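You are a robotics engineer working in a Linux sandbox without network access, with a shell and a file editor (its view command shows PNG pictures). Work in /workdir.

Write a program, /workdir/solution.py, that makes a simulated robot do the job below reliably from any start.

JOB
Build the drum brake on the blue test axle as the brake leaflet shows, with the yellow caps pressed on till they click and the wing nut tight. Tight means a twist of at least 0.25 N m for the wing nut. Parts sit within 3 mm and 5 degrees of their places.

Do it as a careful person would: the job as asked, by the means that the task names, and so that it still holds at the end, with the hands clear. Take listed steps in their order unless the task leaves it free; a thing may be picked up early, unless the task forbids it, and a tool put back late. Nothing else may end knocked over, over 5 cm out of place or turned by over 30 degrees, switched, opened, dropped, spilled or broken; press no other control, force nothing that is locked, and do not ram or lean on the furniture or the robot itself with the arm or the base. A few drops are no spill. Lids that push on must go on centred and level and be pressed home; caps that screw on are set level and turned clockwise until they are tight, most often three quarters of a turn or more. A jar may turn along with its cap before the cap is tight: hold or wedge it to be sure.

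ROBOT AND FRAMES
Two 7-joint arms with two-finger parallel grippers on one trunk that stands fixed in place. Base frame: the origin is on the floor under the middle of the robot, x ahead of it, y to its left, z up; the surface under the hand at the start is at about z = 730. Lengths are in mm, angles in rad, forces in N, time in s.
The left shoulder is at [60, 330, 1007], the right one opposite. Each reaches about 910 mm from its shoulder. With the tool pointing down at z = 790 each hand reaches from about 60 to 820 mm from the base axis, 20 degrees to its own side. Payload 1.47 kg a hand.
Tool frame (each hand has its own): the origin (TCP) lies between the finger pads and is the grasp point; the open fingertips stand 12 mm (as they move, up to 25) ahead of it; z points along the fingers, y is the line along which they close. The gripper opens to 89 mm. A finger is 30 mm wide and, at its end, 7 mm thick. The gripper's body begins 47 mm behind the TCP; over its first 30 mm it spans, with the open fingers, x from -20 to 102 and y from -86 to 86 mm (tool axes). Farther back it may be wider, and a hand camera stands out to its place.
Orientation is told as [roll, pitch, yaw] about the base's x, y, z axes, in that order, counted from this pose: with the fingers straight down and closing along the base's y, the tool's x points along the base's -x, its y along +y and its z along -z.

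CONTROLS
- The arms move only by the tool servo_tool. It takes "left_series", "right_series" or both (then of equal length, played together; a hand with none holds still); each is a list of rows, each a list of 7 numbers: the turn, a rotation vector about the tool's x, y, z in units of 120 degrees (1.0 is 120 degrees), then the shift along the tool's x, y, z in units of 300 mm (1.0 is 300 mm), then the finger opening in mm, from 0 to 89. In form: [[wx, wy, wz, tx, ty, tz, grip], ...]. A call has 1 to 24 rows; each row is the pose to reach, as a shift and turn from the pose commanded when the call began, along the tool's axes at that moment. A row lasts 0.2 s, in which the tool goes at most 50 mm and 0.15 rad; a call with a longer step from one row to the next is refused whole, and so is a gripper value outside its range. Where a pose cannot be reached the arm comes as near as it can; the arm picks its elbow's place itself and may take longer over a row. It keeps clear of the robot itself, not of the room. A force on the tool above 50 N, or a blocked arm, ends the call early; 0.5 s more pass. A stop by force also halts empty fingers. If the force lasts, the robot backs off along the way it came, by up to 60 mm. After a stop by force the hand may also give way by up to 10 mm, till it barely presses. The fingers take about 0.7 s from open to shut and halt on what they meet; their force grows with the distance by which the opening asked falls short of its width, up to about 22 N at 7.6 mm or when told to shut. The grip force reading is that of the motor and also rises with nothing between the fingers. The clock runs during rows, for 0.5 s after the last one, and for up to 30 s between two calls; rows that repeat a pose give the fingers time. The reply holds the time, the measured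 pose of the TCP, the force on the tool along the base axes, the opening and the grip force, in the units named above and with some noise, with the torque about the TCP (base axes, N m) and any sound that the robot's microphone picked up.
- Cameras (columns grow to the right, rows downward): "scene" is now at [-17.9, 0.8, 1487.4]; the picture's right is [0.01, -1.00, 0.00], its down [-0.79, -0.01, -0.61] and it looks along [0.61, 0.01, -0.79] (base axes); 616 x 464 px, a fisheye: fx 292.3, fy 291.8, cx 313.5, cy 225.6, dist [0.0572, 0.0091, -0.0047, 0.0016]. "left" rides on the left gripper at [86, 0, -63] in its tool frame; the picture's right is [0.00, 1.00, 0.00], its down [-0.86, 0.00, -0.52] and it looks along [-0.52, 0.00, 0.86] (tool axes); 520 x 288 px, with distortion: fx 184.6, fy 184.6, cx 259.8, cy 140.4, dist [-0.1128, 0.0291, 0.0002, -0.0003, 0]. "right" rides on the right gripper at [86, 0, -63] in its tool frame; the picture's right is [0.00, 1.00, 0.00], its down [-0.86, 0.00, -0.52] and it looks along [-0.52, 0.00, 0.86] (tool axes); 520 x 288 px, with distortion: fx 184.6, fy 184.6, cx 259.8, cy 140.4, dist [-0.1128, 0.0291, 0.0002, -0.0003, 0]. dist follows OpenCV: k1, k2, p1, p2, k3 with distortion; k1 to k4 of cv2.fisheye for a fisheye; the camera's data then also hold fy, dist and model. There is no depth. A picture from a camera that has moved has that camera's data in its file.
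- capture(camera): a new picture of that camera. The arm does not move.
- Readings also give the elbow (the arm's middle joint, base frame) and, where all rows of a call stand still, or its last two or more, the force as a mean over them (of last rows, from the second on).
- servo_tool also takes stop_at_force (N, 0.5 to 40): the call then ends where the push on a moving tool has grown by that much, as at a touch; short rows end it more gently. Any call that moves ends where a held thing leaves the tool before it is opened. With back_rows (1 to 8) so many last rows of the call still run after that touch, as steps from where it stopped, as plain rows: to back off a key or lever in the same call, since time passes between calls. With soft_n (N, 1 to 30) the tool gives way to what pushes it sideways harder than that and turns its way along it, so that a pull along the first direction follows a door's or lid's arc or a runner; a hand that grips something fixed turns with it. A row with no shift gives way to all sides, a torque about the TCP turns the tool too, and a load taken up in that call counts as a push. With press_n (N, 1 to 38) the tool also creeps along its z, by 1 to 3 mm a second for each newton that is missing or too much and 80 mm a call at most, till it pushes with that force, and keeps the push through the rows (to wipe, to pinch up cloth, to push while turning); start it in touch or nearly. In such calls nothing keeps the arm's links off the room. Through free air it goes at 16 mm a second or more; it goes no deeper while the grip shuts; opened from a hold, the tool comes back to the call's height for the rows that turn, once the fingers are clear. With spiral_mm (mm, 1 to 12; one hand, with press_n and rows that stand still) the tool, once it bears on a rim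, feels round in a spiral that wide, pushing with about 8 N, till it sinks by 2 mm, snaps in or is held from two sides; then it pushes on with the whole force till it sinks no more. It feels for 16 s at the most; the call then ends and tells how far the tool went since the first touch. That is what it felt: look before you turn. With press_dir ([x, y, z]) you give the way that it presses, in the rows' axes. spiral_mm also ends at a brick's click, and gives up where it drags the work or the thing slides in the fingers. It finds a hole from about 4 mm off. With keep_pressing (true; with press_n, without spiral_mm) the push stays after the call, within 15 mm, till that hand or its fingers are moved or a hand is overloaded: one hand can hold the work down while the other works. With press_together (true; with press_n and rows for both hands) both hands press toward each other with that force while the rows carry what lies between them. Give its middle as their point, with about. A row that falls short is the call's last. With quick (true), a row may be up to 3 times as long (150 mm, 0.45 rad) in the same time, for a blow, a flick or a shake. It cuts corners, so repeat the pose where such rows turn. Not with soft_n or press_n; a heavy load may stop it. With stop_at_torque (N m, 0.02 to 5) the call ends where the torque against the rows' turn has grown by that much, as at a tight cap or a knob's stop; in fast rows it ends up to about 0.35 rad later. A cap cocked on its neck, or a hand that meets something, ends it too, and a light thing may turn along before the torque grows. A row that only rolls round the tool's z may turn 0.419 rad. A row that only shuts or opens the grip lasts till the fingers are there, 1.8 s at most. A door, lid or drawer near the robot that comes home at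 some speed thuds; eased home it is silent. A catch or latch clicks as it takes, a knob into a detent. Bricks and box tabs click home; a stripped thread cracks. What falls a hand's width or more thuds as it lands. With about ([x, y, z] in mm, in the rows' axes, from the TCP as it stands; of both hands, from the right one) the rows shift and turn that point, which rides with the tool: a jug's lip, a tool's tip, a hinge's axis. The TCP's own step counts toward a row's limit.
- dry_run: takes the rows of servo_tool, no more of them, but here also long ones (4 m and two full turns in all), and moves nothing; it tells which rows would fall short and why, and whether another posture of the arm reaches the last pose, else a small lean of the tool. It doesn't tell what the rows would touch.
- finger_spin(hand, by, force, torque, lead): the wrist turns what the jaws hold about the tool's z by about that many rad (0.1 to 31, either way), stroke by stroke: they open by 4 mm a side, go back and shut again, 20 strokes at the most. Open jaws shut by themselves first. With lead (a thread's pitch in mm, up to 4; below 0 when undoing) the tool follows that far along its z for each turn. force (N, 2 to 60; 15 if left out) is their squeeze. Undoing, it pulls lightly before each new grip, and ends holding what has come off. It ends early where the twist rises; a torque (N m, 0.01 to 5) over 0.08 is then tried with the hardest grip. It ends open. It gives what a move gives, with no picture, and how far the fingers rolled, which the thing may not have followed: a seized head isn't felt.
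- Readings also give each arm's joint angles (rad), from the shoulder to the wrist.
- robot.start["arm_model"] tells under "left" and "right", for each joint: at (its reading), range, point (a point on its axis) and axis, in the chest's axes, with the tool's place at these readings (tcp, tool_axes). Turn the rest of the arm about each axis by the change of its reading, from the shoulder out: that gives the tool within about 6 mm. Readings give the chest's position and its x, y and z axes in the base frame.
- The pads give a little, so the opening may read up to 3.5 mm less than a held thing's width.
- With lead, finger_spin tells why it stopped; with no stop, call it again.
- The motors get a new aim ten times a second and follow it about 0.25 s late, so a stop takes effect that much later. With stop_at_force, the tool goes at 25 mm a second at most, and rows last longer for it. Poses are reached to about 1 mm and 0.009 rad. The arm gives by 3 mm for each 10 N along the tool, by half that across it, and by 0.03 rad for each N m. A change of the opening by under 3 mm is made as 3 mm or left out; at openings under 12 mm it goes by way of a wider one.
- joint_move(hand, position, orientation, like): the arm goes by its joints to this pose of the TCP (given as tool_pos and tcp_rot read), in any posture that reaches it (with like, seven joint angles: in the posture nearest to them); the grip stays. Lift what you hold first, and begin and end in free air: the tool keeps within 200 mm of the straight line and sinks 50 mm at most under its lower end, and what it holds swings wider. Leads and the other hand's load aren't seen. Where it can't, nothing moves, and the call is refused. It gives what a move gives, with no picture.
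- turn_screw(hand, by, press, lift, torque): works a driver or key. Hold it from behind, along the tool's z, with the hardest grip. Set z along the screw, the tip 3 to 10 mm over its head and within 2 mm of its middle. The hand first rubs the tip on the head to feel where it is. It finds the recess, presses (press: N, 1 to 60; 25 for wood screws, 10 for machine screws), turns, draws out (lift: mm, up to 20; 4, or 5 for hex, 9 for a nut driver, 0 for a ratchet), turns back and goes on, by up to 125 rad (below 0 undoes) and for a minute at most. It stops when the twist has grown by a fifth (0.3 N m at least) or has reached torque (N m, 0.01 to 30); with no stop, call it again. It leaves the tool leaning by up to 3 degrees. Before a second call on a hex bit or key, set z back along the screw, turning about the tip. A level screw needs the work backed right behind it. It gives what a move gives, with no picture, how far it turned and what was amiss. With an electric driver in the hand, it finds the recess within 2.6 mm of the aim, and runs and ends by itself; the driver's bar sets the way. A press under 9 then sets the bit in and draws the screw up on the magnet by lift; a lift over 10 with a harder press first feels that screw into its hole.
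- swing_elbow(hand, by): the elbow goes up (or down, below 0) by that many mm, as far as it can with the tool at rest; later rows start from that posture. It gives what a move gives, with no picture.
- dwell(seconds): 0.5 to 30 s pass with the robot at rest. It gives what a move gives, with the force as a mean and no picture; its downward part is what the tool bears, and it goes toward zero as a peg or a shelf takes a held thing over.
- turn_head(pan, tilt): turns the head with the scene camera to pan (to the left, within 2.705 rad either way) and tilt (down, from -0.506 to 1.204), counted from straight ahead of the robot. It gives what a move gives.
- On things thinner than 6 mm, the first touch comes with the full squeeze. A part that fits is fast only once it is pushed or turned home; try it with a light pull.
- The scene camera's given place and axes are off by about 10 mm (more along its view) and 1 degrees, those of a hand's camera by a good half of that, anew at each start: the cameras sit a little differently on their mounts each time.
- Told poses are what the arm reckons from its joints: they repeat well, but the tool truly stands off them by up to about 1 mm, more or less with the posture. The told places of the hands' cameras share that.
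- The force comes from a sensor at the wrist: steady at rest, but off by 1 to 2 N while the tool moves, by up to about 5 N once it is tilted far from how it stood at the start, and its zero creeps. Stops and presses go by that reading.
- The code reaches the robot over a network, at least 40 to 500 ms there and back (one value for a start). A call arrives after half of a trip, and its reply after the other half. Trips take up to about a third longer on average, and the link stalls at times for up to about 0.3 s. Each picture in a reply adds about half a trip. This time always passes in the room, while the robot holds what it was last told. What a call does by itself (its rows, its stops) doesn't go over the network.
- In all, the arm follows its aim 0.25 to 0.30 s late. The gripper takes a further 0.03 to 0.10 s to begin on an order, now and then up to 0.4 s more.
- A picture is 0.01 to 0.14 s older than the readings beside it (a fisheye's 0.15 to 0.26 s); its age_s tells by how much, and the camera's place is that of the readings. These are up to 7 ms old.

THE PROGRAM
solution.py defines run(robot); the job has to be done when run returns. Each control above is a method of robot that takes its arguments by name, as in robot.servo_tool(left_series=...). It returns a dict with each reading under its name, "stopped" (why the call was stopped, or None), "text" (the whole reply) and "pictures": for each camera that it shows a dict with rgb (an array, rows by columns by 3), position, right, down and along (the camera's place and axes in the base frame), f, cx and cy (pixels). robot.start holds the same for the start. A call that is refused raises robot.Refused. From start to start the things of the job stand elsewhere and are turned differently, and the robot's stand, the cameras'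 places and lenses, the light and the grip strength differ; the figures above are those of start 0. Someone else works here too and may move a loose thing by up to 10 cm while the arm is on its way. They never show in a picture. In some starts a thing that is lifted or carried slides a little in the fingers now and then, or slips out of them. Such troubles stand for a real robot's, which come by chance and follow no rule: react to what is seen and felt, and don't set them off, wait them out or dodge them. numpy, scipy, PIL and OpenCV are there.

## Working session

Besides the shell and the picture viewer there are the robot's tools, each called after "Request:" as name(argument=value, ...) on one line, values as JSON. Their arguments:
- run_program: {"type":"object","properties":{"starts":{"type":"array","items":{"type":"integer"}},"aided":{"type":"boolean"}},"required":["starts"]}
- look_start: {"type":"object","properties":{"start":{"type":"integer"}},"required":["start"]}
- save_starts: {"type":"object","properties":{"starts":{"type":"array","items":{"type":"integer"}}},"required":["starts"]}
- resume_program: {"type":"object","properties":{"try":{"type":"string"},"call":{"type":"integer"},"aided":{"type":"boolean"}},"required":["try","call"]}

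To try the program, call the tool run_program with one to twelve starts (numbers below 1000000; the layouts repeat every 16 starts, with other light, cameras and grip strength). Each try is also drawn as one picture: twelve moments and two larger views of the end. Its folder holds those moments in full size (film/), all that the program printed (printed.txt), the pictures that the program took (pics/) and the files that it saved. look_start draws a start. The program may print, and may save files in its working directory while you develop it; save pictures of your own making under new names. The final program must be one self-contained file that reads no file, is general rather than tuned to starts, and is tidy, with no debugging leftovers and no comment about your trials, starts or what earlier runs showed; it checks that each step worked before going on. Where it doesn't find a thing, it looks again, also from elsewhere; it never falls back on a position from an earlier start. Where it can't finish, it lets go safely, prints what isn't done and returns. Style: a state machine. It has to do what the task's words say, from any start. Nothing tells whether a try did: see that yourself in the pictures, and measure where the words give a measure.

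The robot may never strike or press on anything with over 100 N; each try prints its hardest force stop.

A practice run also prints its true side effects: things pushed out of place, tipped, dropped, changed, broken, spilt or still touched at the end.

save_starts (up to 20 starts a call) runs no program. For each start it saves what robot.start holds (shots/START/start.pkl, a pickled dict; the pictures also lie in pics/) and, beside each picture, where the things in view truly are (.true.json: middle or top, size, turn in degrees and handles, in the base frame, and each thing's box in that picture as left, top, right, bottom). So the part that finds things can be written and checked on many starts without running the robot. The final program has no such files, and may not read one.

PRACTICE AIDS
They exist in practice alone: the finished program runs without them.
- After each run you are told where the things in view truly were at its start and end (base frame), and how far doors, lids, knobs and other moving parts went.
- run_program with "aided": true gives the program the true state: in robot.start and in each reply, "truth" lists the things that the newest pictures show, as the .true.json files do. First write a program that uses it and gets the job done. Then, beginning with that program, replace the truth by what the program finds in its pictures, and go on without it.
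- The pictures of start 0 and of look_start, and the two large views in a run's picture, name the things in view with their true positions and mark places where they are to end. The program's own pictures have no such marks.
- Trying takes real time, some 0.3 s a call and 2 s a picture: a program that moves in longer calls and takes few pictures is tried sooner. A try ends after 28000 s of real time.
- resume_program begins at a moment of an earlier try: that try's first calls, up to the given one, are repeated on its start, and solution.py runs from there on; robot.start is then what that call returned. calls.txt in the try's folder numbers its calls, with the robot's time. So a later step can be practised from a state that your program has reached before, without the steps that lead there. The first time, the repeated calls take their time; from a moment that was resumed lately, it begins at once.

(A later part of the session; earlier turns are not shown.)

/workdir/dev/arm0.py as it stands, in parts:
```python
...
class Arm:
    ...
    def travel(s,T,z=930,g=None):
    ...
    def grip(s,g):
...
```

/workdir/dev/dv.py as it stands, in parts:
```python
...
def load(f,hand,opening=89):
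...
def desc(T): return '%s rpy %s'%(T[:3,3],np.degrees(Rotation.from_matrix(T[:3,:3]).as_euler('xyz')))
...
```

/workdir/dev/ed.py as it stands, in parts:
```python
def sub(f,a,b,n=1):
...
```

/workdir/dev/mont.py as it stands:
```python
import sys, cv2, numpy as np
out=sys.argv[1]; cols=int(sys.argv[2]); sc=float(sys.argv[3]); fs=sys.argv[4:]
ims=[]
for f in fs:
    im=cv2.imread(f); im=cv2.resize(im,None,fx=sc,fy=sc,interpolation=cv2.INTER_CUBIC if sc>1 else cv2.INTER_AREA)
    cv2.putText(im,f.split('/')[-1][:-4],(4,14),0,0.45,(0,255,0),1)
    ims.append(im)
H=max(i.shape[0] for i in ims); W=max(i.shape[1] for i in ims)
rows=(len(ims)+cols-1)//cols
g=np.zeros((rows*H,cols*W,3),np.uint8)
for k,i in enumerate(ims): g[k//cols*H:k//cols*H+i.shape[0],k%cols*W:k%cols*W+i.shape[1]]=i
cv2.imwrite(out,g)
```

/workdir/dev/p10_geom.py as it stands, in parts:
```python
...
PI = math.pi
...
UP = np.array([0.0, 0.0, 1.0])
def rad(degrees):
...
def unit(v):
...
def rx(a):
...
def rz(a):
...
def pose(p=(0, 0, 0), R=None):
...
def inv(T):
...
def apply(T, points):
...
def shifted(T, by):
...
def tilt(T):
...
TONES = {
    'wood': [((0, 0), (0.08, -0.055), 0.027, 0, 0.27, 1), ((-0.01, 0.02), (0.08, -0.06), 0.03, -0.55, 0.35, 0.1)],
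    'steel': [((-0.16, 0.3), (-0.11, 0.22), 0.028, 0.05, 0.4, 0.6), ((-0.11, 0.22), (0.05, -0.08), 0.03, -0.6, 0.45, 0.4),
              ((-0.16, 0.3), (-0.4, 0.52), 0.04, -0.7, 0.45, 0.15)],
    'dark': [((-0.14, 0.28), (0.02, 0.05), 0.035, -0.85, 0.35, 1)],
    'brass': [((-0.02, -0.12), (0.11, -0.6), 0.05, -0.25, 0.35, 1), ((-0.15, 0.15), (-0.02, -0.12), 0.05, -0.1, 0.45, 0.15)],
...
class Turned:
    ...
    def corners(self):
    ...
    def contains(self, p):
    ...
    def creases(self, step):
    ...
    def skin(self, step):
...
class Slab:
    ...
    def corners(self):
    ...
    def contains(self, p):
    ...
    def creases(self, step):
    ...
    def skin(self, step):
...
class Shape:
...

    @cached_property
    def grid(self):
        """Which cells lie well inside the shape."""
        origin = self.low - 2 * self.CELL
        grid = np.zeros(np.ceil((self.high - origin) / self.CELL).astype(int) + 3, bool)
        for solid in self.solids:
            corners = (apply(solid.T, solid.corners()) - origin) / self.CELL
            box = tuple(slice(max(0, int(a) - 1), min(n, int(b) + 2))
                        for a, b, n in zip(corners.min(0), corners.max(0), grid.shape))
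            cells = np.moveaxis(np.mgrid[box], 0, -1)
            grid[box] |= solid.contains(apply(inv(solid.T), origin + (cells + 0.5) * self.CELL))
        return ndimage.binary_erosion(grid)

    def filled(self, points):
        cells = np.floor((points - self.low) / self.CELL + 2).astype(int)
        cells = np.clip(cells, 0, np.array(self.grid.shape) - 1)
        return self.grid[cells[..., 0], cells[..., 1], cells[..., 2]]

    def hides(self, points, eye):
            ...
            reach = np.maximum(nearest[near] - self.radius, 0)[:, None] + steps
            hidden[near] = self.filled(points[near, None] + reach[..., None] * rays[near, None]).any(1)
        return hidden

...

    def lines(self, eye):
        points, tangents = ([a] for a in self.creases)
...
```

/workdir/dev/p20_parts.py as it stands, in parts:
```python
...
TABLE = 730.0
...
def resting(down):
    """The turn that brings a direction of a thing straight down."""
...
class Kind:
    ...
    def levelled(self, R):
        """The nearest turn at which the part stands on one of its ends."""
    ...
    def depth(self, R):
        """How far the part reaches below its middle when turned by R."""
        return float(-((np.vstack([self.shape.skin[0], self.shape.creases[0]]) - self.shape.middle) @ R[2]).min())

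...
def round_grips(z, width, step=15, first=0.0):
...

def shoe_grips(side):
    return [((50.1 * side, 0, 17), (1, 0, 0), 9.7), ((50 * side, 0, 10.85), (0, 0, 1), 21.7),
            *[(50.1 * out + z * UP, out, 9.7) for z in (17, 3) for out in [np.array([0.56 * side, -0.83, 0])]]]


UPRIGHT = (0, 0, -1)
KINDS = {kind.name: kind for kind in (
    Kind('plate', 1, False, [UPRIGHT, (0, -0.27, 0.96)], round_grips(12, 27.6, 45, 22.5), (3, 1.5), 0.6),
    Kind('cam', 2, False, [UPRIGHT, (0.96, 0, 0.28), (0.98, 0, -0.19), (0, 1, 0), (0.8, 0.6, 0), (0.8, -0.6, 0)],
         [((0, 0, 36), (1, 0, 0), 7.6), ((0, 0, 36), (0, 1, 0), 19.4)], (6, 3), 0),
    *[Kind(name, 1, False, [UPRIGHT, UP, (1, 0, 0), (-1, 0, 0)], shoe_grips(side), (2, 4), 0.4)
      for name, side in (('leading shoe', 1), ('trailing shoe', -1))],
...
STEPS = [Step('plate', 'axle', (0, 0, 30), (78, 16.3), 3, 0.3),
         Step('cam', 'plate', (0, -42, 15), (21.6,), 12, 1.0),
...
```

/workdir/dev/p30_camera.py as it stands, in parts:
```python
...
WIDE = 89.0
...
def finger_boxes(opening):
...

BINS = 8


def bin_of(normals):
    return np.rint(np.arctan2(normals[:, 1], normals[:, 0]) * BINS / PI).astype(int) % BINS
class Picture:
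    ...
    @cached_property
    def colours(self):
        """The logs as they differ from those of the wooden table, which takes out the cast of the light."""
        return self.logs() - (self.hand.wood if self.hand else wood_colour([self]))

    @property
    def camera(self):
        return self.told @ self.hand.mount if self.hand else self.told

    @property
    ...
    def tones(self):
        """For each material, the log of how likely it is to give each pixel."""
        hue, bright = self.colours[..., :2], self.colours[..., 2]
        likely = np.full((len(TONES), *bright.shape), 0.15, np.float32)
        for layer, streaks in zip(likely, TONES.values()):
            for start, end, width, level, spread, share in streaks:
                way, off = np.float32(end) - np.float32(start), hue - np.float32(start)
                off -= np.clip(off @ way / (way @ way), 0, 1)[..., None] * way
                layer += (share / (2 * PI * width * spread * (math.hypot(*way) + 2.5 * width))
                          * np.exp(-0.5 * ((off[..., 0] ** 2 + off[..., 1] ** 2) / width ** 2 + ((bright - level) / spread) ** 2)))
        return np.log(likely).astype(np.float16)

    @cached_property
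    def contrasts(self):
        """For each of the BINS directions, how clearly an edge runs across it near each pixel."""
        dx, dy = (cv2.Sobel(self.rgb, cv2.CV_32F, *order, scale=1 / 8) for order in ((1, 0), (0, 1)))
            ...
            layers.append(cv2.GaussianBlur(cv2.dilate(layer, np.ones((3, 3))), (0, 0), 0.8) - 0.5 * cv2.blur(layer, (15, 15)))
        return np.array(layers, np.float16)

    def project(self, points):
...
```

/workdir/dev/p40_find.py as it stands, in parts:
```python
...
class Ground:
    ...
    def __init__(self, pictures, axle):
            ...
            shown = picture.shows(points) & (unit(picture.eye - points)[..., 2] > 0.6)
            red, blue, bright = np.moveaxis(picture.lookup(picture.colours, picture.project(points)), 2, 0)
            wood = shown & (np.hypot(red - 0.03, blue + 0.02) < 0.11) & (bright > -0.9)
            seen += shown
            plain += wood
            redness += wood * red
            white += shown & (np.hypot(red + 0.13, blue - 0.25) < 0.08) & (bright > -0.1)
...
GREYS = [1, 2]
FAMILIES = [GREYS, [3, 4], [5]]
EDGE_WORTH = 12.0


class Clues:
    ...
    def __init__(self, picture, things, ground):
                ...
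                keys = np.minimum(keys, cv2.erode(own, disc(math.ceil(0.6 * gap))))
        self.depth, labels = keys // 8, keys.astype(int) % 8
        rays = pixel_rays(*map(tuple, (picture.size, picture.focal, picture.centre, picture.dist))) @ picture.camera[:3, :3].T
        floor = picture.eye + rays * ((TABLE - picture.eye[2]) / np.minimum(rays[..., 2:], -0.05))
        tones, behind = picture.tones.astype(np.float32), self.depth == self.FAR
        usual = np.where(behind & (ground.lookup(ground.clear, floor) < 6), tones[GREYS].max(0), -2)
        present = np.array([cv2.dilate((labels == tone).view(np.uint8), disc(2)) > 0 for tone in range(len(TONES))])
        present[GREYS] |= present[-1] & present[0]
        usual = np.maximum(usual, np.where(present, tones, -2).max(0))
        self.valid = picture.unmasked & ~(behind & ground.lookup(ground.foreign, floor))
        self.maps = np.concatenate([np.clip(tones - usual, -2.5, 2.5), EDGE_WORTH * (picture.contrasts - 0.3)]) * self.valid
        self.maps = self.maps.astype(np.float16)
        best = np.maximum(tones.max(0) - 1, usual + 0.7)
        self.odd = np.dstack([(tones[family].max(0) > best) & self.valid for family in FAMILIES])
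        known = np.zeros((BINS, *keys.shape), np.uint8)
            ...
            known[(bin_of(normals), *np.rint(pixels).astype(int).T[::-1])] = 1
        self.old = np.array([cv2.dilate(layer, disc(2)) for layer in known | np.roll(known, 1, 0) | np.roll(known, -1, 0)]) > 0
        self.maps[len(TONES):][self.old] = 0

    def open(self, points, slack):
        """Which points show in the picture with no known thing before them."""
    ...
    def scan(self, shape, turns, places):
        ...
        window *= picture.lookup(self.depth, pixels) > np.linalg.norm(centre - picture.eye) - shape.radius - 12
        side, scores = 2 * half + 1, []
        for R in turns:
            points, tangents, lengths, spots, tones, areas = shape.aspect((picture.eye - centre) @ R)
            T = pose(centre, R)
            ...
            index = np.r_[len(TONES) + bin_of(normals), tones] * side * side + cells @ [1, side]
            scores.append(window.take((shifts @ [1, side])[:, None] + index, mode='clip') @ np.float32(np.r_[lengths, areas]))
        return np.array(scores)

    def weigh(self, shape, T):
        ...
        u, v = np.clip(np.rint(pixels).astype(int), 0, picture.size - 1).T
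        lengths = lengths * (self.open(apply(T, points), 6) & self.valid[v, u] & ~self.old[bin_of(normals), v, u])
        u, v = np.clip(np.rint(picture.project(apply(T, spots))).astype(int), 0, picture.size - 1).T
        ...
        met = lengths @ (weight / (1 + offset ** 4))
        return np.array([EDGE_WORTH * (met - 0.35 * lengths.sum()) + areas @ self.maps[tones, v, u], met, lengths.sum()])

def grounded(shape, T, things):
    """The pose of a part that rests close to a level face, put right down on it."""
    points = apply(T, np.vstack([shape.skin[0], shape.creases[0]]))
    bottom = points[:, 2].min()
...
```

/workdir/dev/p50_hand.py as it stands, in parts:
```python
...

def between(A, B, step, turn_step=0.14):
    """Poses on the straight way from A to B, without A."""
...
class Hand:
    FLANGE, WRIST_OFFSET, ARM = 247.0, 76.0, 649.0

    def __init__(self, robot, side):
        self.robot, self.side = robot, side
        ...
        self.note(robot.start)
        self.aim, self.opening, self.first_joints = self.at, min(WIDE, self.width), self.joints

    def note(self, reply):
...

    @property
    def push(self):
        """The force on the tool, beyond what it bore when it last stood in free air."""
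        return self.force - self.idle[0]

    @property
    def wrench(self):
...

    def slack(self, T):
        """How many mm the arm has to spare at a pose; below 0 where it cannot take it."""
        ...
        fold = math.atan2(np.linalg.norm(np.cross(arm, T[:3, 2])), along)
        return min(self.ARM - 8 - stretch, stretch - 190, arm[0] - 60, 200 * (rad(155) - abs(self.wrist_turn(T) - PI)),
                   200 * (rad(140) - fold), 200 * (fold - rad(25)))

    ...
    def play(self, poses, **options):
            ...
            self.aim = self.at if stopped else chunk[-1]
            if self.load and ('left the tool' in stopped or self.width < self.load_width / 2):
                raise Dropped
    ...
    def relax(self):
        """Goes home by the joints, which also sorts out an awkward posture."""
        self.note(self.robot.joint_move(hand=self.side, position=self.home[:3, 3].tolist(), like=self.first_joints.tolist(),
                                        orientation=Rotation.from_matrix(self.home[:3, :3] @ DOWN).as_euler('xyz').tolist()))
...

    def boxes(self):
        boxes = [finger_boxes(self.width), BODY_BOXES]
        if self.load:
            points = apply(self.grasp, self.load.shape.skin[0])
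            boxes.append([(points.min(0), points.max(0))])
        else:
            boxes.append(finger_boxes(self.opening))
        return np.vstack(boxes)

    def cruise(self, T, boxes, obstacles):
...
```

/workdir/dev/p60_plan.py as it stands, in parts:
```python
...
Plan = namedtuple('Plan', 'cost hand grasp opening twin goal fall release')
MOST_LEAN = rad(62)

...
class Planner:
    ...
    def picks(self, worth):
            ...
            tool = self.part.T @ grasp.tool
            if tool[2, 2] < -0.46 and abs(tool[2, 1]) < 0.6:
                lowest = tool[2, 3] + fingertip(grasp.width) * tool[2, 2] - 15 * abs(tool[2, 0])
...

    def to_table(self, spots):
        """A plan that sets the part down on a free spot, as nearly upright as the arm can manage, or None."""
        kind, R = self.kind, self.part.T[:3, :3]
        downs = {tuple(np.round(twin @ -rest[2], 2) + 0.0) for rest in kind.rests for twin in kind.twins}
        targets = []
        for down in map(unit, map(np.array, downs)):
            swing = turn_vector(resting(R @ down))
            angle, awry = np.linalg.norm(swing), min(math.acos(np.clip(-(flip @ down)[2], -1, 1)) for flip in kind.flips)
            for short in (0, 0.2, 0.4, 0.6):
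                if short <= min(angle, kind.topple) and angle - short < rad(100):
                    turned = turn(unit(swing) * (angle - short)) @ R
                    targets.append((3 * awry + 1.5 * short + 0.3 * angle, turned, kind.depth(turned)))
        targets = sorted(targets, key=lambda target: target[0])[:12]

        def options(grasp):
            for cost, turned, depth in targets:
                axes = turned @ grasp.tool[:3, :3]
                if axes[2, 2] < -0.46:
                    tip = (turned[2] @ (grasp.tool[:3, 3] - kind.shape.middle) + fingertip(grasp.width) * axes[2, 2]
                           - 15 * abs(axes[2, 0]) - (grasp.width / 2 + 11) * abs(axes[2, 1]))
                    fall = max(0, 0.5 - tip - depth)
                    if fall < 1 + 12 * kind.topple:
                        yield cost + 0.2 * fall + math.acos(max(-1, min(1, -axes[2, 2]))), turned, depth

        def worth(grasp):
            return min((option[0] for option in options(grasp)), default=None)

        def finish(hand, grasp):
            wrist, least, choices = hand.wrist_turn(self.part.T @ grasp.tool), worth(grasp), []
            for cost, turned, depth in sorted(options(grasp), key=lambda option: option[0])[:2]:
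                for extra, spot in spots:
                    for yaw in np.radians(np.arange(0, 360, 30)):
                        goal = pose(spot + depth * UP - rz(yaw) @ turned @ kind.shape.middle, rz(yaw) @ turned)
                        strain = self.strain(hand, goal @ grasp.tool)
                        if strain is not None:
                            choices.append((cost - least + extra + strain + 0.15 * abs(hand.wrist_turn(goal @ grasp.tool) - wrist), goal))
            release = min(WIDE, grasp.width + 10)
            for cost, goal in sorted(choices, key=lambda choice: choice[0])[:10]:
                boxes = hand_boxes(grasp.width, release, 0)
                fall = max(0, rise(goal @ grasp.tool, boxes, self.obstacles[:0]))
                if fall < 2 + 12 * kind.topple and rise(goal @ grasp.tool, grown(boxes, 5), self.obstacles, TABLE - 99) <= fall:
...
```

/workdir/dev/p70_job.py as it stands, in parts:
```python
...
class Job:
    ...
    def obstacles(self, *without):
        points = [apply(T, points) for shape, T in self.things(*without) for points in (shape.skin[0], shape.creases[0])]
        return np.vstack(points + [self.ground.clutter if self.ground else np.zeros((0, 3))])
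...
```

```bash
cd /workdir/dev; cat ed.py; python3 - <<'E'
from ed import *
sub('p10_geom.py','''            box = tuple(slice(max(0, int(a) - 1), min(n, int(b) + 2))
                        for a, b, n in zip(corners.min(0), corners.max(0), grid.shape))
            cells = np.moveaxis(np.mgrid[box], 0, -1)
            grid[box] |= solid.contains(apply(inv(solid.T), origin + (cells + 0.5) * self.CELL))
''','''            xs, ys, zs = (slice(max(0, int(a) - 1), min(n, int(b) + 2))
                          for a, b, n in zip(corners.min(0), corners.max(0), grid.shape))
            for x in range(xs.start, xs.stop):
                cells = np.moveaxis(np.mgrid[x:x + 1, ys, zs], 0, -1)[0]
                grid[x, ys, zs] |= solid.contains(apply(inv(solid.T), origin + (cells + 0.5) * self.CELL))
''')
sub('p10_geom.py','''        cells = np.floor((points - self.low) / self.CELL + 2).astype(int)
        cells = np.clip(cells, 0, np.array(self.grid.shape) - 1)
        return self.grid[cells[..., 0], cells[..., 1], cells[..., 2]]
''','''        cells = ((points - np.float32(self.low)) / self.CELL + 2).astype(np.int32)
        return self.grid.take(np.ravel_multi_index(tuple(np.moveaxis(cells, -1, 0)), self.grid.shape, mode='clip'))
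''')
sub('p10_geom.py','''            hidden[near] = self.filled(points[near, None] + reach[..., None] * rays[near, None]).any(1)
''','''            start, way = np.float32(points[near, None]), np.float32(rays[near, None])
            hidden[near] = self.filled(start + np.float32(reach[..., None]) * way).any(1)
''')
sub('p10_geom.py',"""    'wood': [((0, 0), (0.08, -0.055), 0.027, 0, 0.27, 1), ((-0.01, 0.02), (0.08, -0.06), 0.03, -0.55, 0.35, 0.1)],""",
"""    'wood': [((0, 0), (0.045, 0), 0.027, 0, 0.29, 1), ((-0.02, 0.04), (0.08, -0.07), 0.03, -0.45, 0.4, 0.14)],""")
sub('p30_camera.py','''    @cached_property
    def colours(self):
        """The logs as they differ from those of the wooden table, which takes out the cast of the light."""
        return self.logs() - (self.hand.wood if self.hand else wood_colour([self]))
''','''    def colours(self):
        """The logs as they differ from those of the wood nearby, which takes out the cast of sun and shade."""
        colours = self.logs() - (self.hand.wood if self.hand else wood_colour([self]))
        cool, ruddy = colours @ COOL, colours @ RUDDY
        wood = np.float32((np.abs(cool + 0.02) < 0.16) & (np.abs(ruddy - 0.015) < 0.06) & (colours[..., 2] > -0.7))
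        cast = cv2.GaussianBlur(cool * wood, (0, 0), 9) / (cv2.GaussianBlur(wood, (0, 0), 9) + 0.08)
        return colours - cast[..., None] * COOL
''')
sub('p30_camera.py','BINS = 8\n','BINS = 8\nCOOL, RUDDY = np.float32([-0.48, 0.88, 0]), np.float32([0.88, 0.48, 0])\n')
sub('p30_camera.py','''        """For each material, the log of how likely it is to give each pixel."""
        hue, bright = self.colours[..., :2], self.colours[..., 2]
''','''        """For each material, the log of how likely it is to give each pixel, in tenths."""
        red, blue, bright = cv2.split(self.colours())
''')
sub('p30_camera.py','''                way, off = np.float32(end) - np.float32(start), hue - np.float32(start)
                off -= np.clip(off @ way / (way @ way), 0, 1)[..., None] * way
                layer += (share / (2 * PI * width * spread * (math.hypot(*way) + 2.5 * width))
                          * np.exp(-0.5 * ((off[..., 0] ** 2 + off[..., 1] ** 2) / width ** 2 + ((bright - level) / spread) ** 2)))
        return np.log(likely).astype(np.float16)
''','''                u, v, du, dv = red - start[0], blue - start[1], end[0] - start[0], end[1] - start[1]
                along = np.clip((u * du + v * dv) / (du * du + dv * dv), 0, 1)
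                miss = ((u - along * du) ** 2 + (v - along * dv) ** 2) / width ** 2 + ((bright - level) / spread) ** 2
                layer += share / (2 * PI * width * spread * (math.hypot(du, dv) + 2.5 * width)) * np.exp(-0.5 * np.minimum(miss, 40))
        return tenths(np.log(likely))
''')
sub('p30_camera.py','''        """For each of the BINS directions, how clearly an edge runs across it near each pixel."""''','''        """For each of the BINS directions, what an edge across it is worth near each pixel, in tenths."""''')
sub('p30_camera.py','''        return np.array(layers, np.float16)
''','''        return tenths(EDGE_WORTH * (np.array(layers) - 0.3))
''')
sub('p30_camera.py','''def bin_of(normals):''','''def tenths(values):
    return np.rint(10 * values).astype(np.int8)


def bin_of(normals):''')
sub('p30_camera.py','BINS = 8\n','BINS = 8\nEDGE_WORTH = 12.0\n')
sub('p35_base.py','picture.colours,','picture.colours(),')
sub('p40_find.py','EDGE_WORTH = 12.0\n','')
sub('p40_find.py','''picture.lookup(picture.colours, picture.project(points)), 2, 0)
            wood = shown & (np.hypot(red - 0.03, blue + 0.02) < 0.11) & (bright > -0.9)
''','''picture.lookup(picture.colours(), picture.project(points)), 2, 0)
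            wood = shown & (np.hypot(red - 0.02, blue) < 0.11) & (bright > -0.9)
''')
sub('p40_find.py','redness += wood * red','redness += wood * (RUDDY[0] * red + RUDDY[1] * blue)')
sub('p40_find.py','''        tones, behind = picture.tones.astype(np.float32), self.depth == self.FAR
        usual = np.where(behind & (ground.lookup(ground.clear, floor) < 6), tones[GREYS].max(0), -2)
''','''        tones, behind = picture.tones, self.depth == self.FAR
        usual = np.where(behind & (ground.lookup(ground.clear, floor) < 6), tones[GREYS].max(0), -20)
''')
sub('p40_find.py','np.where(present, tones, -2).max(0))','np.where(present, tones, -20).max(0))')
sub('p40_find.py','''        self.maps = np.concatenate([np.clip(tones - usual, -2.5, 2.5), EDGE_WORTH * (picture.contrasts - 0.3)]) * self.valid
        self.maps = self.maps.astype(np.float16)
        best = np.maximum(tones.max(0) - 1, usual + 0.7)
''','''        self.maps = np.concatenate([np.clip(tones - usual, -25, 25), picture.contrasts]) * self.valid
        best = np.maximum(tones.max(0) - 10, usual + 7)
''')
sub('p40_find.py','''        self.depth, labels = keys // 8, keys.astype(int) % 8
''','''        self.depth, labels = np.divmod(keys.astype(np.int16), 8)
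''')
sub('p40_find.py','''        self.old = np.array([cv2.dilate(layer, disc(2)) for layer in known | np.roll(known, 1, 0) | np.roll(known, -1, 0)]) > 0
        self.maps[len(TONES):][self.old] = 0
''','''        old = np.array([cv2.dilate(layer, disc(2)) for layer in known | np.roll(known, 1, 0) | np.roll(known, -1, 0)]) > 0
        self.maps[len(TONES):][old] = 0
        self.old = np.packbits(old, 0, 'little')[0]
''')
sub('p40_find.py','& ~self.old[bin_of(normals), v, u])','& (self.old[v, u] >> bin_of(normals) & 1 == 0))')
sub('p40_find.py','+ areas @ self.maps[tones, v, u],','+ areas @ self.maps[tones, v, u] / 10,')
sub('p40_find.py','''        side, scores = 2 * half + 1, []
''','''        side, scores = 2 * half + 1, []
        offsets, which = np.unique(shifts @ [1, side], return_inverse=True)
''')
sub('p40_find.py','''            scores.append(window.take((shifts @ [1, side])[:, None] + index, mode='clip') @ np.float32(np.r_[lengths, areas]))
        return np.array(scores)
''','''            scores.append(np.float32(np.r_[lengths, areas] / 10) @ window.take(index[:, None] + offsets, mode='clip'))
        return np.array(scores)[:, which]
''')
E
timeout 500 python3 t14.py -p 028_start33 | cut -c1-150 | head -30; timeout 500 python3 t14.py 028_start34
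```

```text
def sub(f,a,b,n=1):
    s=open(f).read(); assert a in s,(f,a); open(f,'w').write(s.replace(a,b,n))
def between(f,a,b,new):
    s=open(f).read(); i=s.index(a); j=s.index(b,i) if b else len(s); open(f,'w').write(s[:i]+new+s[j:])
028_start33 32 cpu 69 rss 473 foreign 8290 ['link 5']
Fri Dec 25 10:15:32 2026    /tmp/prof

         6635514 function calls (6634874 primitive calls) in 64.638 seconds

   Ordered by: cumulative time
   List reduced from 513 to 32 due to restriction <32>

   ncalls  tottime  percall  cumtime  percall filename:lineno(function)
        1    0.000    0.000   64.639   64.639 {built-in method builtins.exec}
        1    0.001    0.001   64.639   64.639 <string>:1(<module>)
        1    0.002    0.002   64.638   64.638 /workdir/dev/t14.py:4(survey)
        1    0.003    0.003   60.737   60.737 sol:1693(recognise)
       34    0.006    0.000   49.754    1.463 sol:1085(explain)
       75    0.060    0.001   49.745    0.663 sol:1052(search)
2370/1940    0.091    0.000   42.968    0.022 {built-in method builtins.sum}
     1131    4.213    0.004   41.195    0.036 sol:931(scan)
      543    0.014    0.000   35.441    0.065 sol:1067(<genexpr>)
    20771   21.920    0.001   21.920    0.001 {method 'take' of 'numpy.ndarray' objects}
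        2    2.211    1.106   10.955    5.478 sol:994(clouds)
      110    0.239    0.002    8.415    0.076 sol:692(fit)
    73045    0.228    0.000    7.610    0.000 sol:600(project)
       76    0.009    0.000    7.526    0.099 sol:1022(refine)
     2996    2.077    0.001    7.125    0.002 sol:249(hides)
    18399    0.733    0.000    6.242    0.000 sol:297(aspect)
       76    0.023    0.000    5.861    0.077 sol:1036(tip)
       64    0.003    0.000    5.837    0.091 sol:992(<lambda>)
       64    1.182    0.018    5.834    0.091 sol:890(__init__)
      872    0.014    0.000    5.782    0.007 sol:1044(<genexpr>)
    77653    4.430    0.000    5.430    0.000 sol:564(pixels)
028_start34 32 cpu 118 rss 585 foreign 7414 ['cam MISSING']
```

```bash
cd /workdir/runs; ls; grep -il "left the tool\|slipped" */printed.txt */trace.txt 2>/dev/null; grep -h -B3 "left the tool" 014*/printed.txt | cut -c1-150 | head -40; grep -h "check held" 02[578]*/trace.txt | sed 's/  */ /g' | awk '{print $4,$5,$(NF-6),$(NF-5),$(NF-4),$(NF-3),$(NF-2),$(NF-1),$NF}' | head -60
```

```text
002_start1
003_start2
004_start2
005_start0
006_start0
007_start0
008_start0
009_start0
010_start0
011_start0
012_start0
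012_start112
012_start16
012_start32
012_start48
012_start64
012_start80
012_start96
013_start32
014_start48
014_start96
015_start96
016_start96
017_start96
018_start96
019_start17
019_start20
020_start128
020_start129
020_start130
020_start131
020_start132
020_start133
020_start134
020_start135
021_start96
022_start96
023_start96
024_start96
025_start96
026_start96
027_start96
028_start0
028_start16
028_start33
028_start34
028_start36
028_start37
029_start0
010_start0/printed.txt
012_start0/printed.txt
012_start16/printed.txt
012_start80/printed.txt
013_start32/printed.txt
028_start0/printed.txt
028_start0/trace.txt
plate [ 2265.37] [-0.47 0.73 0.18 -0.01 0. -0.01]
cam [ 0.47 0.01 0.99 -0. 0.07 0. ]
leading shoe [ 0.31 -0.01 -0.49 0. 0.01 -0.02]
trailing shoe [ 0.06 -0.11 -0.15 0. -0. 0.03]
spring [ 0.1 -0.13 0.95 0. 0.04 0. ]
spring [ [-0.95 0.14 0.41 -0.01 -0.01 0. ]
link [ [-1.48 -0.11 0.65 0. -0.02 -0. ]
cap [ [-0.64 0.16 0.59 -0. -0.02 0. ]
cap [ 0.05 0.07 1.55 0. 0.04 -0. ]
sleeve [ [-0.84 0.54 0.79 -0. 0.01 -0. ]
drum [ 1886.49] [-0.71 -0.6 -0.38 0.01 0. 0.01]
washer [ [-0.4 0.24 0.4 0. 0.02 0. ]
nut [ [-0.24 0.55 -0.61 0.01 -0.06 0. ]
spring [ 0.36 -0.1 0.52 -0. 0.01 0. ]
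spring [ [ 0.62 -0.16 -0.43 0.01 0.01 -0.01]
link [ [-0.79 0.29 1.12 0. -0.01 -0. ]
cap [ [-0.5 0.2 0.45 -0. 0.03 -0. ]
cap [ [-0.65 -0.1 1.17 -0. 0.04 0. ]
sleeve [ [-0.77 0.55 -0.38 0. 0.01 0. ]
sleeve [ [-0.47 0.55 -0.38 0. 0. 0. ]
sleeve [ [-0.82 0.21 -0.45 0. 0.02 -0. ]
sleeve [ [-0.93 0.52 0.07 -0. 0.01 0. ]
sleeve [ [-0.01 0.41 0. 0. -0.02 -0. ]
drum [ [-0.76 -0.06 -0.08 -0. 0. -0. ]
drum [ 0.15 -0.43 -0.38 -0. -0.01 0. ]
drum [ [-0.66 -0.4 -0.44 0. 0. 0. ]
drum [ [-2.61 -0.12 -0.87 -0. 0.01 -0. ]
drum [ 0.67] [-0.65 -0.18 -0.05 -0. 0. 0.01]
drum [ [ 0.01 -0.23 -0.36 0.01 -0.02 -0.25]
drum [ 0.67] [-0.12 -0.26 -0.65 0.01 0. 0.01]
washer [ [-0.59 0.24 0.18 0. 0.02 -0. ]
washer [ [-0.69 0.19 0.54 0. 0.01 -0. ]
washer [ [-0.45 0. 0.04 0. 0.01 0. ]
washer [ [-0.77 0.11 -0.03 0. -0.02 0. ]
washer [ [-0.44 -0.28 0.74 0. 0.01 0. ]
washer [ [-0.72 -0.25 1. 0. 0.01 0. ]
washer [ [-0.4 0.08 0.33 0. 0.01 0. ]
washer [ [-0.92 0.14 0.35 0. -0.04 0. ]
washer [ [-0.4 0.62 0.34 -0. -0.01 -0. ]
washer [ [-1.05 0.51 0.08 -0. 0. -0. ]
washer [ [-0.36 0.29 0.04 0. 0.02 0. ]
washer [ [-0.67 -0.03 -0.37 0. -0.03 0. ]
washer [ [-0.51 -0.22 -0.24 0. -0. 0. ]
washer [ [-0.98 -0.3 -0.08 0. 0.01 -0. ]
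washer [ [-0.04 0.19 -0.05 0. 0.01 -0. ]
washer [ [-0.42 0.29 0.05 0. 0.01 -0. ]
washer [ [-0.4 -0.05 0.1 -0. 0.01 0. ]
washer [ [-2.91 -0.17 -1.03 -0. -0.23 -0. ]
washer [ [-0.74 0.12 0.65 -0. -0.02 0. ]
nut [ 0.55] [-0.31 0.79 0.03 0.01 -0.06 0.01]
plate [ [ 0.42 -0.36 0.31 0. -0. 0.01]
cam [ 0.38 -0. 0.61 -0. 0.02 0. ]
leading shoe 0.37] [-0.46 0.42 0.18 -0.01 -0. -0.01]
nut [ [ 0.27 -0.22 -0.23 -0. 0.01 0.01]
plate [ 0.71 -0.17 0.44 0. 0. -0. ]
cam [ 0.23 -0.01 0.62 0. 0.07 -0. ]
leading shoe [ 0.16 -0.53 0.4 0. 0. -0.02]
trailing shoe [ 0.72 -0.45 2.53 -0.01 -0.02 0.03]
spring [ [-0.76 -0.28 0.08 -0. -0.01 -0. ]
spring [ 0.76] [-0.27 -0.08 0.66 -0.01 0.06 0.01]
```

```bash
cd /workdir/dev; sh tr.sh 028_start0 | grep -v "^ cloud" | cut -c1-150 | sed -n '20,75p'; for r in 010_start0 013_start32 012_start0 012_start16 012_start80; do echo == $r; tail -n 4 ../runs/$r/printed.txt | cut -c1-200; done
```

```text
 #157 {} 3 [0.3 0.4 64.5] F [0.1 0.4 2.3] M [-60. 10. -10.] w 37.5 
 #158 {} 1 [-0. 0. 68.5] F [0.1 -0.1 2.1] M [0. 10. -10.] w 37.5 
 #159 {} 4 [-0.2 -0.7 147.3] F [0. 0.2 2.5] M [-40. 0. 0.] w 37.5 
INSPECT #159 t231 cpu85 plate
 near plate score 33272 match 0.70 moved 1.0 [460.3 49.3 760.5][0. -0. -90.]
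CHECK #168 t244 cpu87 plate
 check plate [0.52 -0.32 0.33 -0. 0. 0. ]
 plate fitted
INSPECT #168 t244 cpu87 cam
 near cam score 1227 match 0.52 moved 0.8 [375.3 115.7 730.1][0. 0. 76.7]
 plan left cost 0.04 w 7.6 open 21.6 17.6 fall 0.0 tool [0. 0. 54.9][0. 0. 90.] goal None
PICK #188 t271 cpu90 cam
 held w 8.1 grasp err [-0.31 0. -0.01 0. 0. 0. ]
INSERT #205 t288 cpu90 cam
 #207 {} 11 [0.3 -41.6 100.6] F [-0.1 -0.3 -0.3] M [40. 0. -10.] w 8.1 
 check held cam [0.32 19.66] 0 [0.98 0.48 0.98 0.98 0.62 0.45 0.98] [0.38 -0. 0.61 -0. 0.02 0. ]
 #209 {} 2 [-0.1 -42.3 93.8] F [-0.1 -0.3 -0.5] M [60. -10. 0.] w 8.1 
 #210 {'force': 3.5} 9 [0.2 -42. 87.5] F [0.3 0. 0. ] M [-10. 50. -10.] w 8.1 
 #211 {'force': 7} 5 [0.4 -41.6 72. ] F [0.4 0.2 0. ] M [-50. 70. -10.] w 8.1 
 #212 {'force': 5} 5 [0.7 -41.4 69.9] F [-0.3 0.3 2.6] M [10. 50. 10.] w 8.1 
 #213 {} 3 [0.4 -41.9 68.2] F [0.2 0.2 0.6] M [-50. 30. -10.] w 17.1 
 #214 {} 1 [0.3 -41.9 72.6] F [0.5 -0.2 0.3] M [10. 80. -20.] w 17.1 
 #215 {} 2 [0.1 -42.1 98.3] F [0.3 -0.2 0.2] M [20. 50. -10.] w 17.1 
INSPECT #215 t302 cpu90 cam
 near cam score 436 match 0.64 moved 0.9 [418.2 48.3 745.3][0. 0. 90.4]
CHECK #224 t313 cpu92 cam
 check cam [1.19 0.08 0.4 -0. -0. -3.13]
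 cam fitted
INSPECT #224 t313 cpu92 leading shoe
 near leading shoe score 11981 match 0.72 moved 1.8 [344.4 -52.8 730.2][0. -0. -179.7]
 plan left cost 0.60 w 9.7 open 23.7 15.7 fall 0.3 tool [50.1 0. 39.9][0. 0. -90.] goal None
PICK #244 t341 cpu94 leading shoe
 held w 9.9 grasp err [-0.02 0. 0.25 0. 0. 0. ]
INSERT #261 t360 cpu95 leading shoe
 #263 {} 17 [51.3 1.6 156.9] F [0. 0.5 -0.6] M [-100. -10. 0.] w 9.9 
 check held leading shoe [0.52 1126.46] 0 [0.69 0.25 0.33 0.33 0.35 0.26 0.37] [-0.46 0.42 0.18 -0.01 -0. -0.01]
 #265 {} 1 [51.3 1.4 156.8] F [0. 0.5 -0.6] M [-90. -10. 10.] w 9.9 
 #266 {'force': 6} 13 [51.3 0.9 107.2] F [0. 0. -1.] M [-20. -10. 10.] w 9.9 
 #267 {} 2 [51.4 1. 106. ] F [0.1 0.4 -1.1] M [-80. 0. 10.] w 9.9 
 #268 {'force': 3.5} 9 [51.4 1.4 99.8] F [-0.1 0.1 1.7] M [160. -10. 30.] w 9.9 
 #269 {'force': 7} 2 [51.2 1.1 98.2] F [0.2 0. 0. ] M [10. 50. 0.] w 9.9 
 #270 {'force': 7} 8 [51.3 1.3 92. ] F [-0.2 -0.2 -0.1] M [30. -20. 0.] w 9.9 
 #271 {} 3 [50.8 0.4 91.9] F [0. 0.1 -0.1] M [60. 0. 10.] w 9.9 
 #272 {'force': 7} 5 [50.3 -0.3 77.7] F [0. -0.4 0.1] M [50. -10. -10.] w 9.9 
 #273 {'force': 5} 6 [50.7 0.2 75.2] F [-0.4 0.5 3.5] M [10. 60. -10.] w 9.9 
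 #274 {} 3 [51.2 0.3 75.1] F [-0.2 -1. 4.8] M [230. 30. -10.] w 15.3 
 #275 {} 1 [50.3 -0.2 77.2] F [-0.2 -0.3 0.6] M [50. -10. 0.] w 15.3 
 #276 {} 2 [50.3 -0.1 99.6] F [0. -0.3 0.6] M [60. 10. -20.] w 15.3 
INSPECT #276 t385 cpu96 leading shoe
 near leading shoe score 4675 match 0.72 moved 1.0 [459.8 48.4 765.3][0. -0. -89.5]
CHECK #285 t400 cpu97 leading shoe
 check leading shoe [0.41 -0.32 0.57 -0. 0. -0. ]
 leading shoe fitted
INSPECT #285 t400 cpu97 trailing shoe
 near trailing shoe score 12683 match 0.79 moved 0.5 [362.4 -178.4 729.9][0. 0. -5.1]
 plan right cost 0.80 w 9.7 open 23.7 15.7 fall 0.4 tool [-50.1 0. 39.9][0. 0. -90.] goal None
== 010_start0
swung          [459.6 102.  803.9] F [0.2 3.1 2.8] M [-0.28 -0.03  0.03] w 9.9 21.6  
released       [459.4 102.  804.1] F [-0.5  1.4  1.2] M [-0.14 -0.04  0.  ] w 15.9 0.1  
up             [459.9 101.1 892.1] F [ 0.   0.3 -0.1] M [-0.05 -0.02  0.01] w 16.5 0.0  
   truth trailing shoe [462.0, 86.0, 755.0] -90.0 9 [735.0, 775.0]
== 013_start32
up             [459.2 101.6 895.3] F [-0.5  0.2 -0.2] M [-0.04 -0.07  0.  ] w 16.5 0.1  
   truth trailing shoe [463.0, 84.0, 749.0] -98.0 0 [738.0, 760.0]

                                                                                                                                                                                                        
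== 012_start0
7 38.5 None 27.9 [  0.9  -10.9   14.46] 1 270
8 41.8 None 27.9 [  0.06 -10.85  15.12] 0 270
!! left stopped in row 11 (left hand): the held thing left the tool; the commanded pose is now the measured one [354.8 271.  897.4] [355.34 271.08 897.39]
9 44.9 stopped in row 11 (left hand): the held thing left the tool; the commanded pose is now the measured one 0.0 [  1.47  -6.41 148.38] 0 266
== 012_start16
1 22.1 None 28.1 [  0.09 -10.29  15.78] 0 269
2 25.6 None 28.1 [ -0.39 -11.14  15.55] 0 270
!! left stopped in row 8 (left hand): the held thing left the tool; the commanded pose is now the measured one [371.7 236.5 897.5] [355.34 271.08 897.39]
3 28.4 stopped in row 8 (left hand): the held thing left the tool; the commanded pose is now the measured one 0.0 [ 10.68   3.73 148.49] 0 252
== 012_start80
2 21.6 None 28.1 [ -0.28 -10.48  15.18] 0 270
3 24.4 None 28.1 [  0.33 -10.5   14.42] 0 269
!! left stopped in row 7 (left hand): the held thing left the tool; the commanded pose is now the measured one [384.4 210.3 896.8] [407.34 161.08 897.39]
4 26.4 stopped in row 7 (left hand): the held thing left the tool; the commanded pose is now the measured one 0.0 [-17.81 -17.28 147.8 ] 0 282
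```

```bash
cd /workdir/dev; sh tr.sh 028_start0 | grep -v "^ cloud" | cut -c1-170 | sed -n '76,110p'; ls ../runs/028_start0/pics/*.png | tail -n 16 | tr '\n' ' ' | sed 's/..\/runs\/028_start0\/pics\///g'; python3 mont.py /workdir/pics/m.png 3 0.8 $(ls ../runs/028_start0/pics/*.png | tail -n 6)
```

```text
PICK #306 t429 cpu100 trailing shoe
 held w 9.9 grasp err [0.11 0. 0.02 0. 0. 0. ]
INSERT #325 t451 cpu100 trailing shoe
 #327 {} 16 [24.6 -39.3 157.5] F [0.5 -0.1 -0.1] M [10. 30. 10.] w 0.0 STOP 11 the held 
LOSE #327 t454 cpu100 trailing shoe
 the trailing shoe slipped out
SEARCH #328 t455 cpu100 trailing shoe
INSPECT #340 t470 cpu106 trailing shoe
 near trailing shoe score 9645 match 0.77 moved 2.0 [431.9 -28. 765.8][176.8 -16.5 30.9]
INSPECT #349 t489 cpu108 trailing shoe
 near trailing shoe score 9127 match 0.79 moved 0.5 [431.9 -28. 765.3][176.8 -16.5 30.9]
INSPECT #358 t503 cpu111 trailing shoe
 near trailing shoe score 9339 match 0.80 moved 0.5 [431.9 -28. 765.6][176.9 -16.5 30.8]
INSPECT #367 t518 cpu113 trailing shoe
 near trailing shoe score 9386 match 0.80 moved 0.2 [431.8 -28.1 765.7][176.8 -16.6 30.9]
GIVE_UP #376 t531 cpu115 trailing shoe
 not done: trailing shoe, spring, spring, link, cap, cap, sleeve, drum, washer, nut
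FINISH #376 t531 cpu115 trailing shoe
368_right.png 372_right.png 375_right.png 378_right.png 381_right.png 384_right.png 388_right.png 391_right.png 394_right.png 397_right.png 400_right.png 403_right.png 407_right.png 410_right.png 413_right.png 416_right.png 
```

View /workdir/pics/m.png

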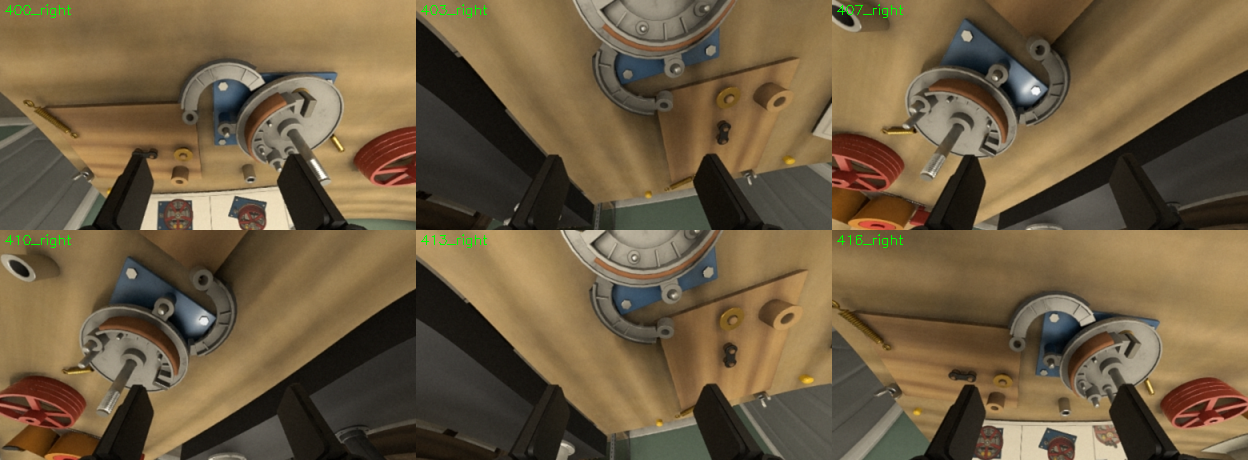

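```bash
cd /workdir/dev; cp -r /workdir/dev /workdir/bak_028; python3 - <<'E'
from ed import *
# ---- shapes: a cover of small boxes
sub('p10_geom.py','''    def lines(self, eye):''','''    @cached_property
    def points(self):
        return np.vstack([self.skin[0], self.creases[0]])

    def lines(self, eye):''')
sub('p20_parts.py','np.vstack([self.shape.skin[0], self.shape.creases[0]])','self.shape.points')
sub('p40_find.py','np.vstack([shape.skin[0], shape.creases[0]])','shape.points')
sub('p70_job.py','[apply(T, points) for shape, T in self.things(*without) for points in (shape.skin[0], shape.creases[0])]','[apply(T, shape.points) for shape, T in self.things(*without)]')
# ---- hand
sub('p50_hand.py','''def between(A, B''','''def cover(points, cell=24):
    """A few boxes that hold all the points between them."""
    columns = np.floor(points[:, :2] / cell).astype(int) @ [1, 1000]
    return np.array([(inside.min(0), inside.max(0)) for column in np.unique(columns) for inside in [points[columns == column]]])


def between(A, B''')
sub('p50_hand.py','''    FLANGE, WRIST_OFFSET, ARM = 247.0, 76.0, 649.0
''','''    FLANGE, WRIST_OFFSET, ARM = 247.0, 76.0, 649.0
    EASY_POSTURE = [-0.4, -0.8, 0.0, 2.5, 0.0, 1.4, -2.3]
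''')
sub('p50_hand.py','''        self.aim, self.opening, self.first_joints = self.at, min(WIDE, self.width), self.joints
''','''        self.aim, self.opening = self.at, min(WIDE, self.width)
''')
sub('p50_hand.py','like=self.first_joints.tolist()','like=self.EASY_POSTURE')
sub('p50_hand.py','''    def slack(self, T):''','''    @property
    def twisted(self):
        """Whether the upper arm has wound so far round that the shoulder may run out of travel."""
        return abs(self.joints[2]) > 1.2

    def slack(self, T):''')
sub('p50_hand.py','''        return min(self.ARM - 8 - stretch, stretch - 190, arm[0] - 60, 200 * (rad(155) - abs(self.wrist_turn(T) - PI)),
                   200 * (rad(140) - fold), 200 * (fold - rad(25)))''','''        return min(self.ARM - 8 - stretch, stretch - 150, arm[0] - 60, 600 + self.sign * arm[1],
                   200 * (rad(155) - abs(self.wrist_turn(T) - PI)), 200 * (rad(140) - fold), 200 * (fold - rad(25)))''')
sub('p50_hand.py',"self.width < self.load_width / 2","self.width < self.load_width - 4.5")
sub('p50_hand.py','''    def boxes(self):
        boxes = [finger_boxes(self.width), BODY_BOXES]
        if self.load:
            points = apply(self.grasp, self.load.shape.skin[0])
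            boxes.append([(points.min(0), points.max(0))])
        else:
            boxes.append(finger_boxes(self.opening))
        return np.vstack(boxes)
''','''    def grip(self, width):
        """Grips with full force; the fingers lengthen as they shut, so they go no farther than that takes."""
        self.set_fingers(width - 12 if width > 25 else 0)

    def boxes(self):
        more = cover(apply(self.grasp, self.load.shape.points)) if self.load else finger_boxes(self.opening)
        return np.vstack([finger_boxes(self.width), BODY_BOXES, more])
''')
# ---- planner
between('p60_plan.py','    def to_table(self, spots):',None,'''    def to_table(self, spots):
        """A plan that sets the part down on a free spot, to end as nearly upright as the arm can manage, or None."""
        kind, R = self.kind, self.part.T[:3, :3]
        targets = []
        for down in {tuple(np.round(twin @ -rest[2], 2) + 0.0) for rest in kind.rests for twin in kind.twins}:
            down = unit(np.array(down))
            awry = min(math.acos(np.clip(-(flip @ down)[2], -1, 1)) for flip in kind.flips)
            for short in np.arange(0, kind.topple + 0.01, 0.2):
                for side in np.arange(0, 2 * PI, PI / 8) if short else [0]:
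                    up = -resting(down).T @ rz(side) @ rx(short) @ -UP
                    turned = resting(-R @ up) @ R
                    swing = math.acos(np.clip(up @ R[2], -1, 1))
                    if swing < 2 * MOST_LEAN:
                        targets.append((3 * awry + 1.8 * short + 0.3 * swing, turned, kind.depth(turned)))
        costs, turns, depths = map(np.array, zip(*targets))

        @cache
        def corners(width):
            return box_corners(hand_boxes(width, min(WIDE, width + 10), 0)).reshape(-1, 3)

        def options(grasp):
            """For each target, its cost and how far the part has to fall at the end."""
            leans = np.arccos(np.clip(-turns[:, 2] @ grasp.tool[:3, 2], -1, 1))
            lowest = (turns[:, 2] @ (apply(grasp.tool, corners(grasp.width)) - kind.shape.middle).T).min(1)
            falls = np.maximum(0, 0.3 - lowest - depths)
            return np.where((leans < MOST_LEAN) & (falls < 1.5 + 12 * kind.topple), costs + 0.2 * falls + leans, np.inf), falls

        def worth(grasp):
            least = options(grasp)[0].min()
            return least if np.isfinite(least) else None

        def finish(hand, grasp):
            wrist, (prices, falls), choices = hand.wrist_turn(self.part.T @ grasp.tool), options(grasp), []
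            for k in prices.argsort()[:2]:
                for extra, spot in spots if np.isfinite(prices[k]) else ():
                    for yaw in np.radians(np.arange(0, 360, 30)):
                        goal = pose(spot + depths[k] * UP - rz(yaw) @ turns[k] @ kind.shape.middle, rz(yaw) @ turns[k])
                        tool = shifted(goal @ grasp.tool, falls[k] * UP)
                        strain = self.strain(hand, tool)
                        if strain is not None:
                            turning = abs(hand.wrist_turn(tool) - wrist)
                            choices.append((prices[k] - prices.min() + extra + strain + 0.15 * turning, goal, falls[k]))
            release = min(WIDE, grasp.width + 10)
            boxes = hand_boxes(grasp.width, release, 5)
            for cost, goal, fall in sorted(choices, key=lambda choice: choice[0])[:25]:
                if rise(goal @ grasp.tool, boxes, self.obstacles, TABLE - 99) <= fall:
                    yield cost, np.eye(4), goal, fall, release
                    return

        return self.best(worth, finish)
''')
sub('p60_plan.py','MOST_LEAN = rad(62)','MOST_LEAN = rad(69)')
sub('p60_plan.py','if tool[2, 2] < -0.46 and abs(tool[2, 1]) < 0.6:','if lean(tool) < MOST_LEAN and abs(tool[2, 1]) < 0.6:')
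between('p20_parts.py','def shoe_grips(side):','UPRIGHT =','''def shoe_grips(side):
    outward = [np.array([side * math.cos(a), math.sin(a), 0]) for a in np.radians([0, -28, 22, -54, 40])]
    return [*[(50.1 * out + z * UP, out, 9.7) for out in outward for z in (17, 4.5)], ((50 * side, 0, 10.85), (0, 0, 1), 21.7)]


''')
sub('p20_parts.py',"shoe_grips(side), (2, 4), 0.4)","shoe_grips(side), (2, 4), 1.2)")
sub('p20_parts.py',"round_grips(12, 27.6, 45, 22.5), (3, 1.5), 0.6)","round_grips(12, 27.6, 45, 22.5), (5, 3), 0.6)")
E
cat > t15.py <<'E'
# planning from a stored state: t15.py RUN [state index]
from dv import *
class FakeRobot:
    start={f'{s}_{k}':v for s in('left','right') for k,v in dict(tool_pos=[300,0,1000],tcp_rot=[0,0,0],wrist_force=[0,0,0],ft_torque=[0,0,0],gripper_width=89).items()}|{'left_joint angles':[0]*7,'right_joint angles':[0]*7}
def job(run,k=-1):
    S=pickle.load(open(glob.glob(f'/workdir/runs/{run}*')[0]+'/states.pkl','rb')); c=S['states'][k]
    j=Job(FakeRobot()); j.axle,j.board=c['axle'],c['board']
    for p,v in zip(j.parts,c['parts']): p.T,p.fitted=v[1:3]
    j.steps=STEPS[len(STEPS)-c['steps']:]; j.part=None if c['part'] is None else j.parts[c['part']]
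    j.ground=Ground.__new__(Ground); j.ground.__dict__.update(S['ground']); return j
def tell(p,part):
    if not p: return 'None'
    return '%s cost %.2f w %.1f open %.1f fall %.1f lean %.0f -> %s'%(p.hand.side,p.cost,p.grasp.width,p.opening,p.fall,np.degrees(lean(part.T@p.grasp.tool)),'seat' if p.goal is None else desc(p.goal)+' tilt %.0f lean %.0f'%(np.degrees(tilt(p.goal)),np.degrees(lean(p.goal@p.grasp.tool))))
if __name__=='__main__':
    j=job(sys.argv[1]); part=j.part
    for it in range(4):
        t=time.time(); pl=Planner(part,[(h,0) for h in j.hands],j.obstacles(part),[]); p=pl.to_seat(j.step,j.seat_of(j.step)) or pl.to_table(j.free_spots(part))
        print(desc(part.T),tell(p,part),'%.1fs'%(time.time()-t))
        if not p or p.goal is None: break
        R=part.kind.levelled(p.goal[:3,:3]); part.T=pose(np.r_[apply(p.goal,part.shape.middle)[:2],TABLE+part.kind.depth(R)]-R@part.shape.middle,R)
E
timeout 300 python3 t15.py 028_start0
```

```text
[431.77 -28.05 765.69] rpy [176.84 -16.58  30.94] None 3.5s
```

```bash
cd /workdir/dev; cat > /tmp/a.py <<'E'
import sys; sys.path.insert(0,'/workdir/dev')
from t15 import *
j=job('028_start0'); part=j.part
pl=Planner(part,[(h,0) for h in j.hands],j.obstacles(part),[])
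c=Counter()
for g in grasps(part.kind):
    tool=part.T@g.tool
    if lean(tool)<MOST_LEAN and abs(tool[2,1])<.6:
        boxes=finger_boxes(g.width+1.5); local=apply(inv(tool),pl.own)[:,None]
        if ((local>boxes[:,0])&(local<boxes[:,1])).all(2).any(): c[tuple(g.centre.round()),'self']+=1; continue
        r1=rise(tool,hand_boxes(g.width+9,g.width+9,0),pl.own); r2=rise(tool,hand_boxes(g.width,g.width+9,2),pl.obstacles)
        c[tuple(g.centre.round()),'own' if r1>0 else 'obst' if r2>0 else 'ok']+=1
for k in sorted(c): print([float(v) for v in k[0]],k[1],c[k])
print(j.free_spots(part))
print(len(list(pl.picks(lambda g:0))))
E
timeout 300 python3 /tmp/a.py
```

```text
[-50.0, 0.0, 4.0] self 240
[-50.0, 0.0, 17.0] self 240
[-46.0, 19.0, 4.0] self 240
[-46.0, 19.0, 17.0] self 240
[-44.0, -24.0, 4.0] self 240
[-44.0, -24.0, 17.0] self 240
[-38.0, 32.0, 4.0] self 240
[-38.0, 32.0, 17.0] self 240
[-29.0, -41.0, 4.0] self 260
[-29.0, -41.0, 17.0] self 260
[(np.float64(1.0794649533768432), array([ 343.76, -109.67,  730.  ])), (np.float64(1.2322519289331166), array([415.76, 206.33, 730.  ])), (np.float64(1.536428814324646), array([ 343.76, -201.67,  730.  ])), (np.float64(1.6751472260135907), array([347.76, 266.33, 730.  ])), (np.float64(1.7210854795273045), array([335.76, 158.33, 730.  ]))]
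0
```

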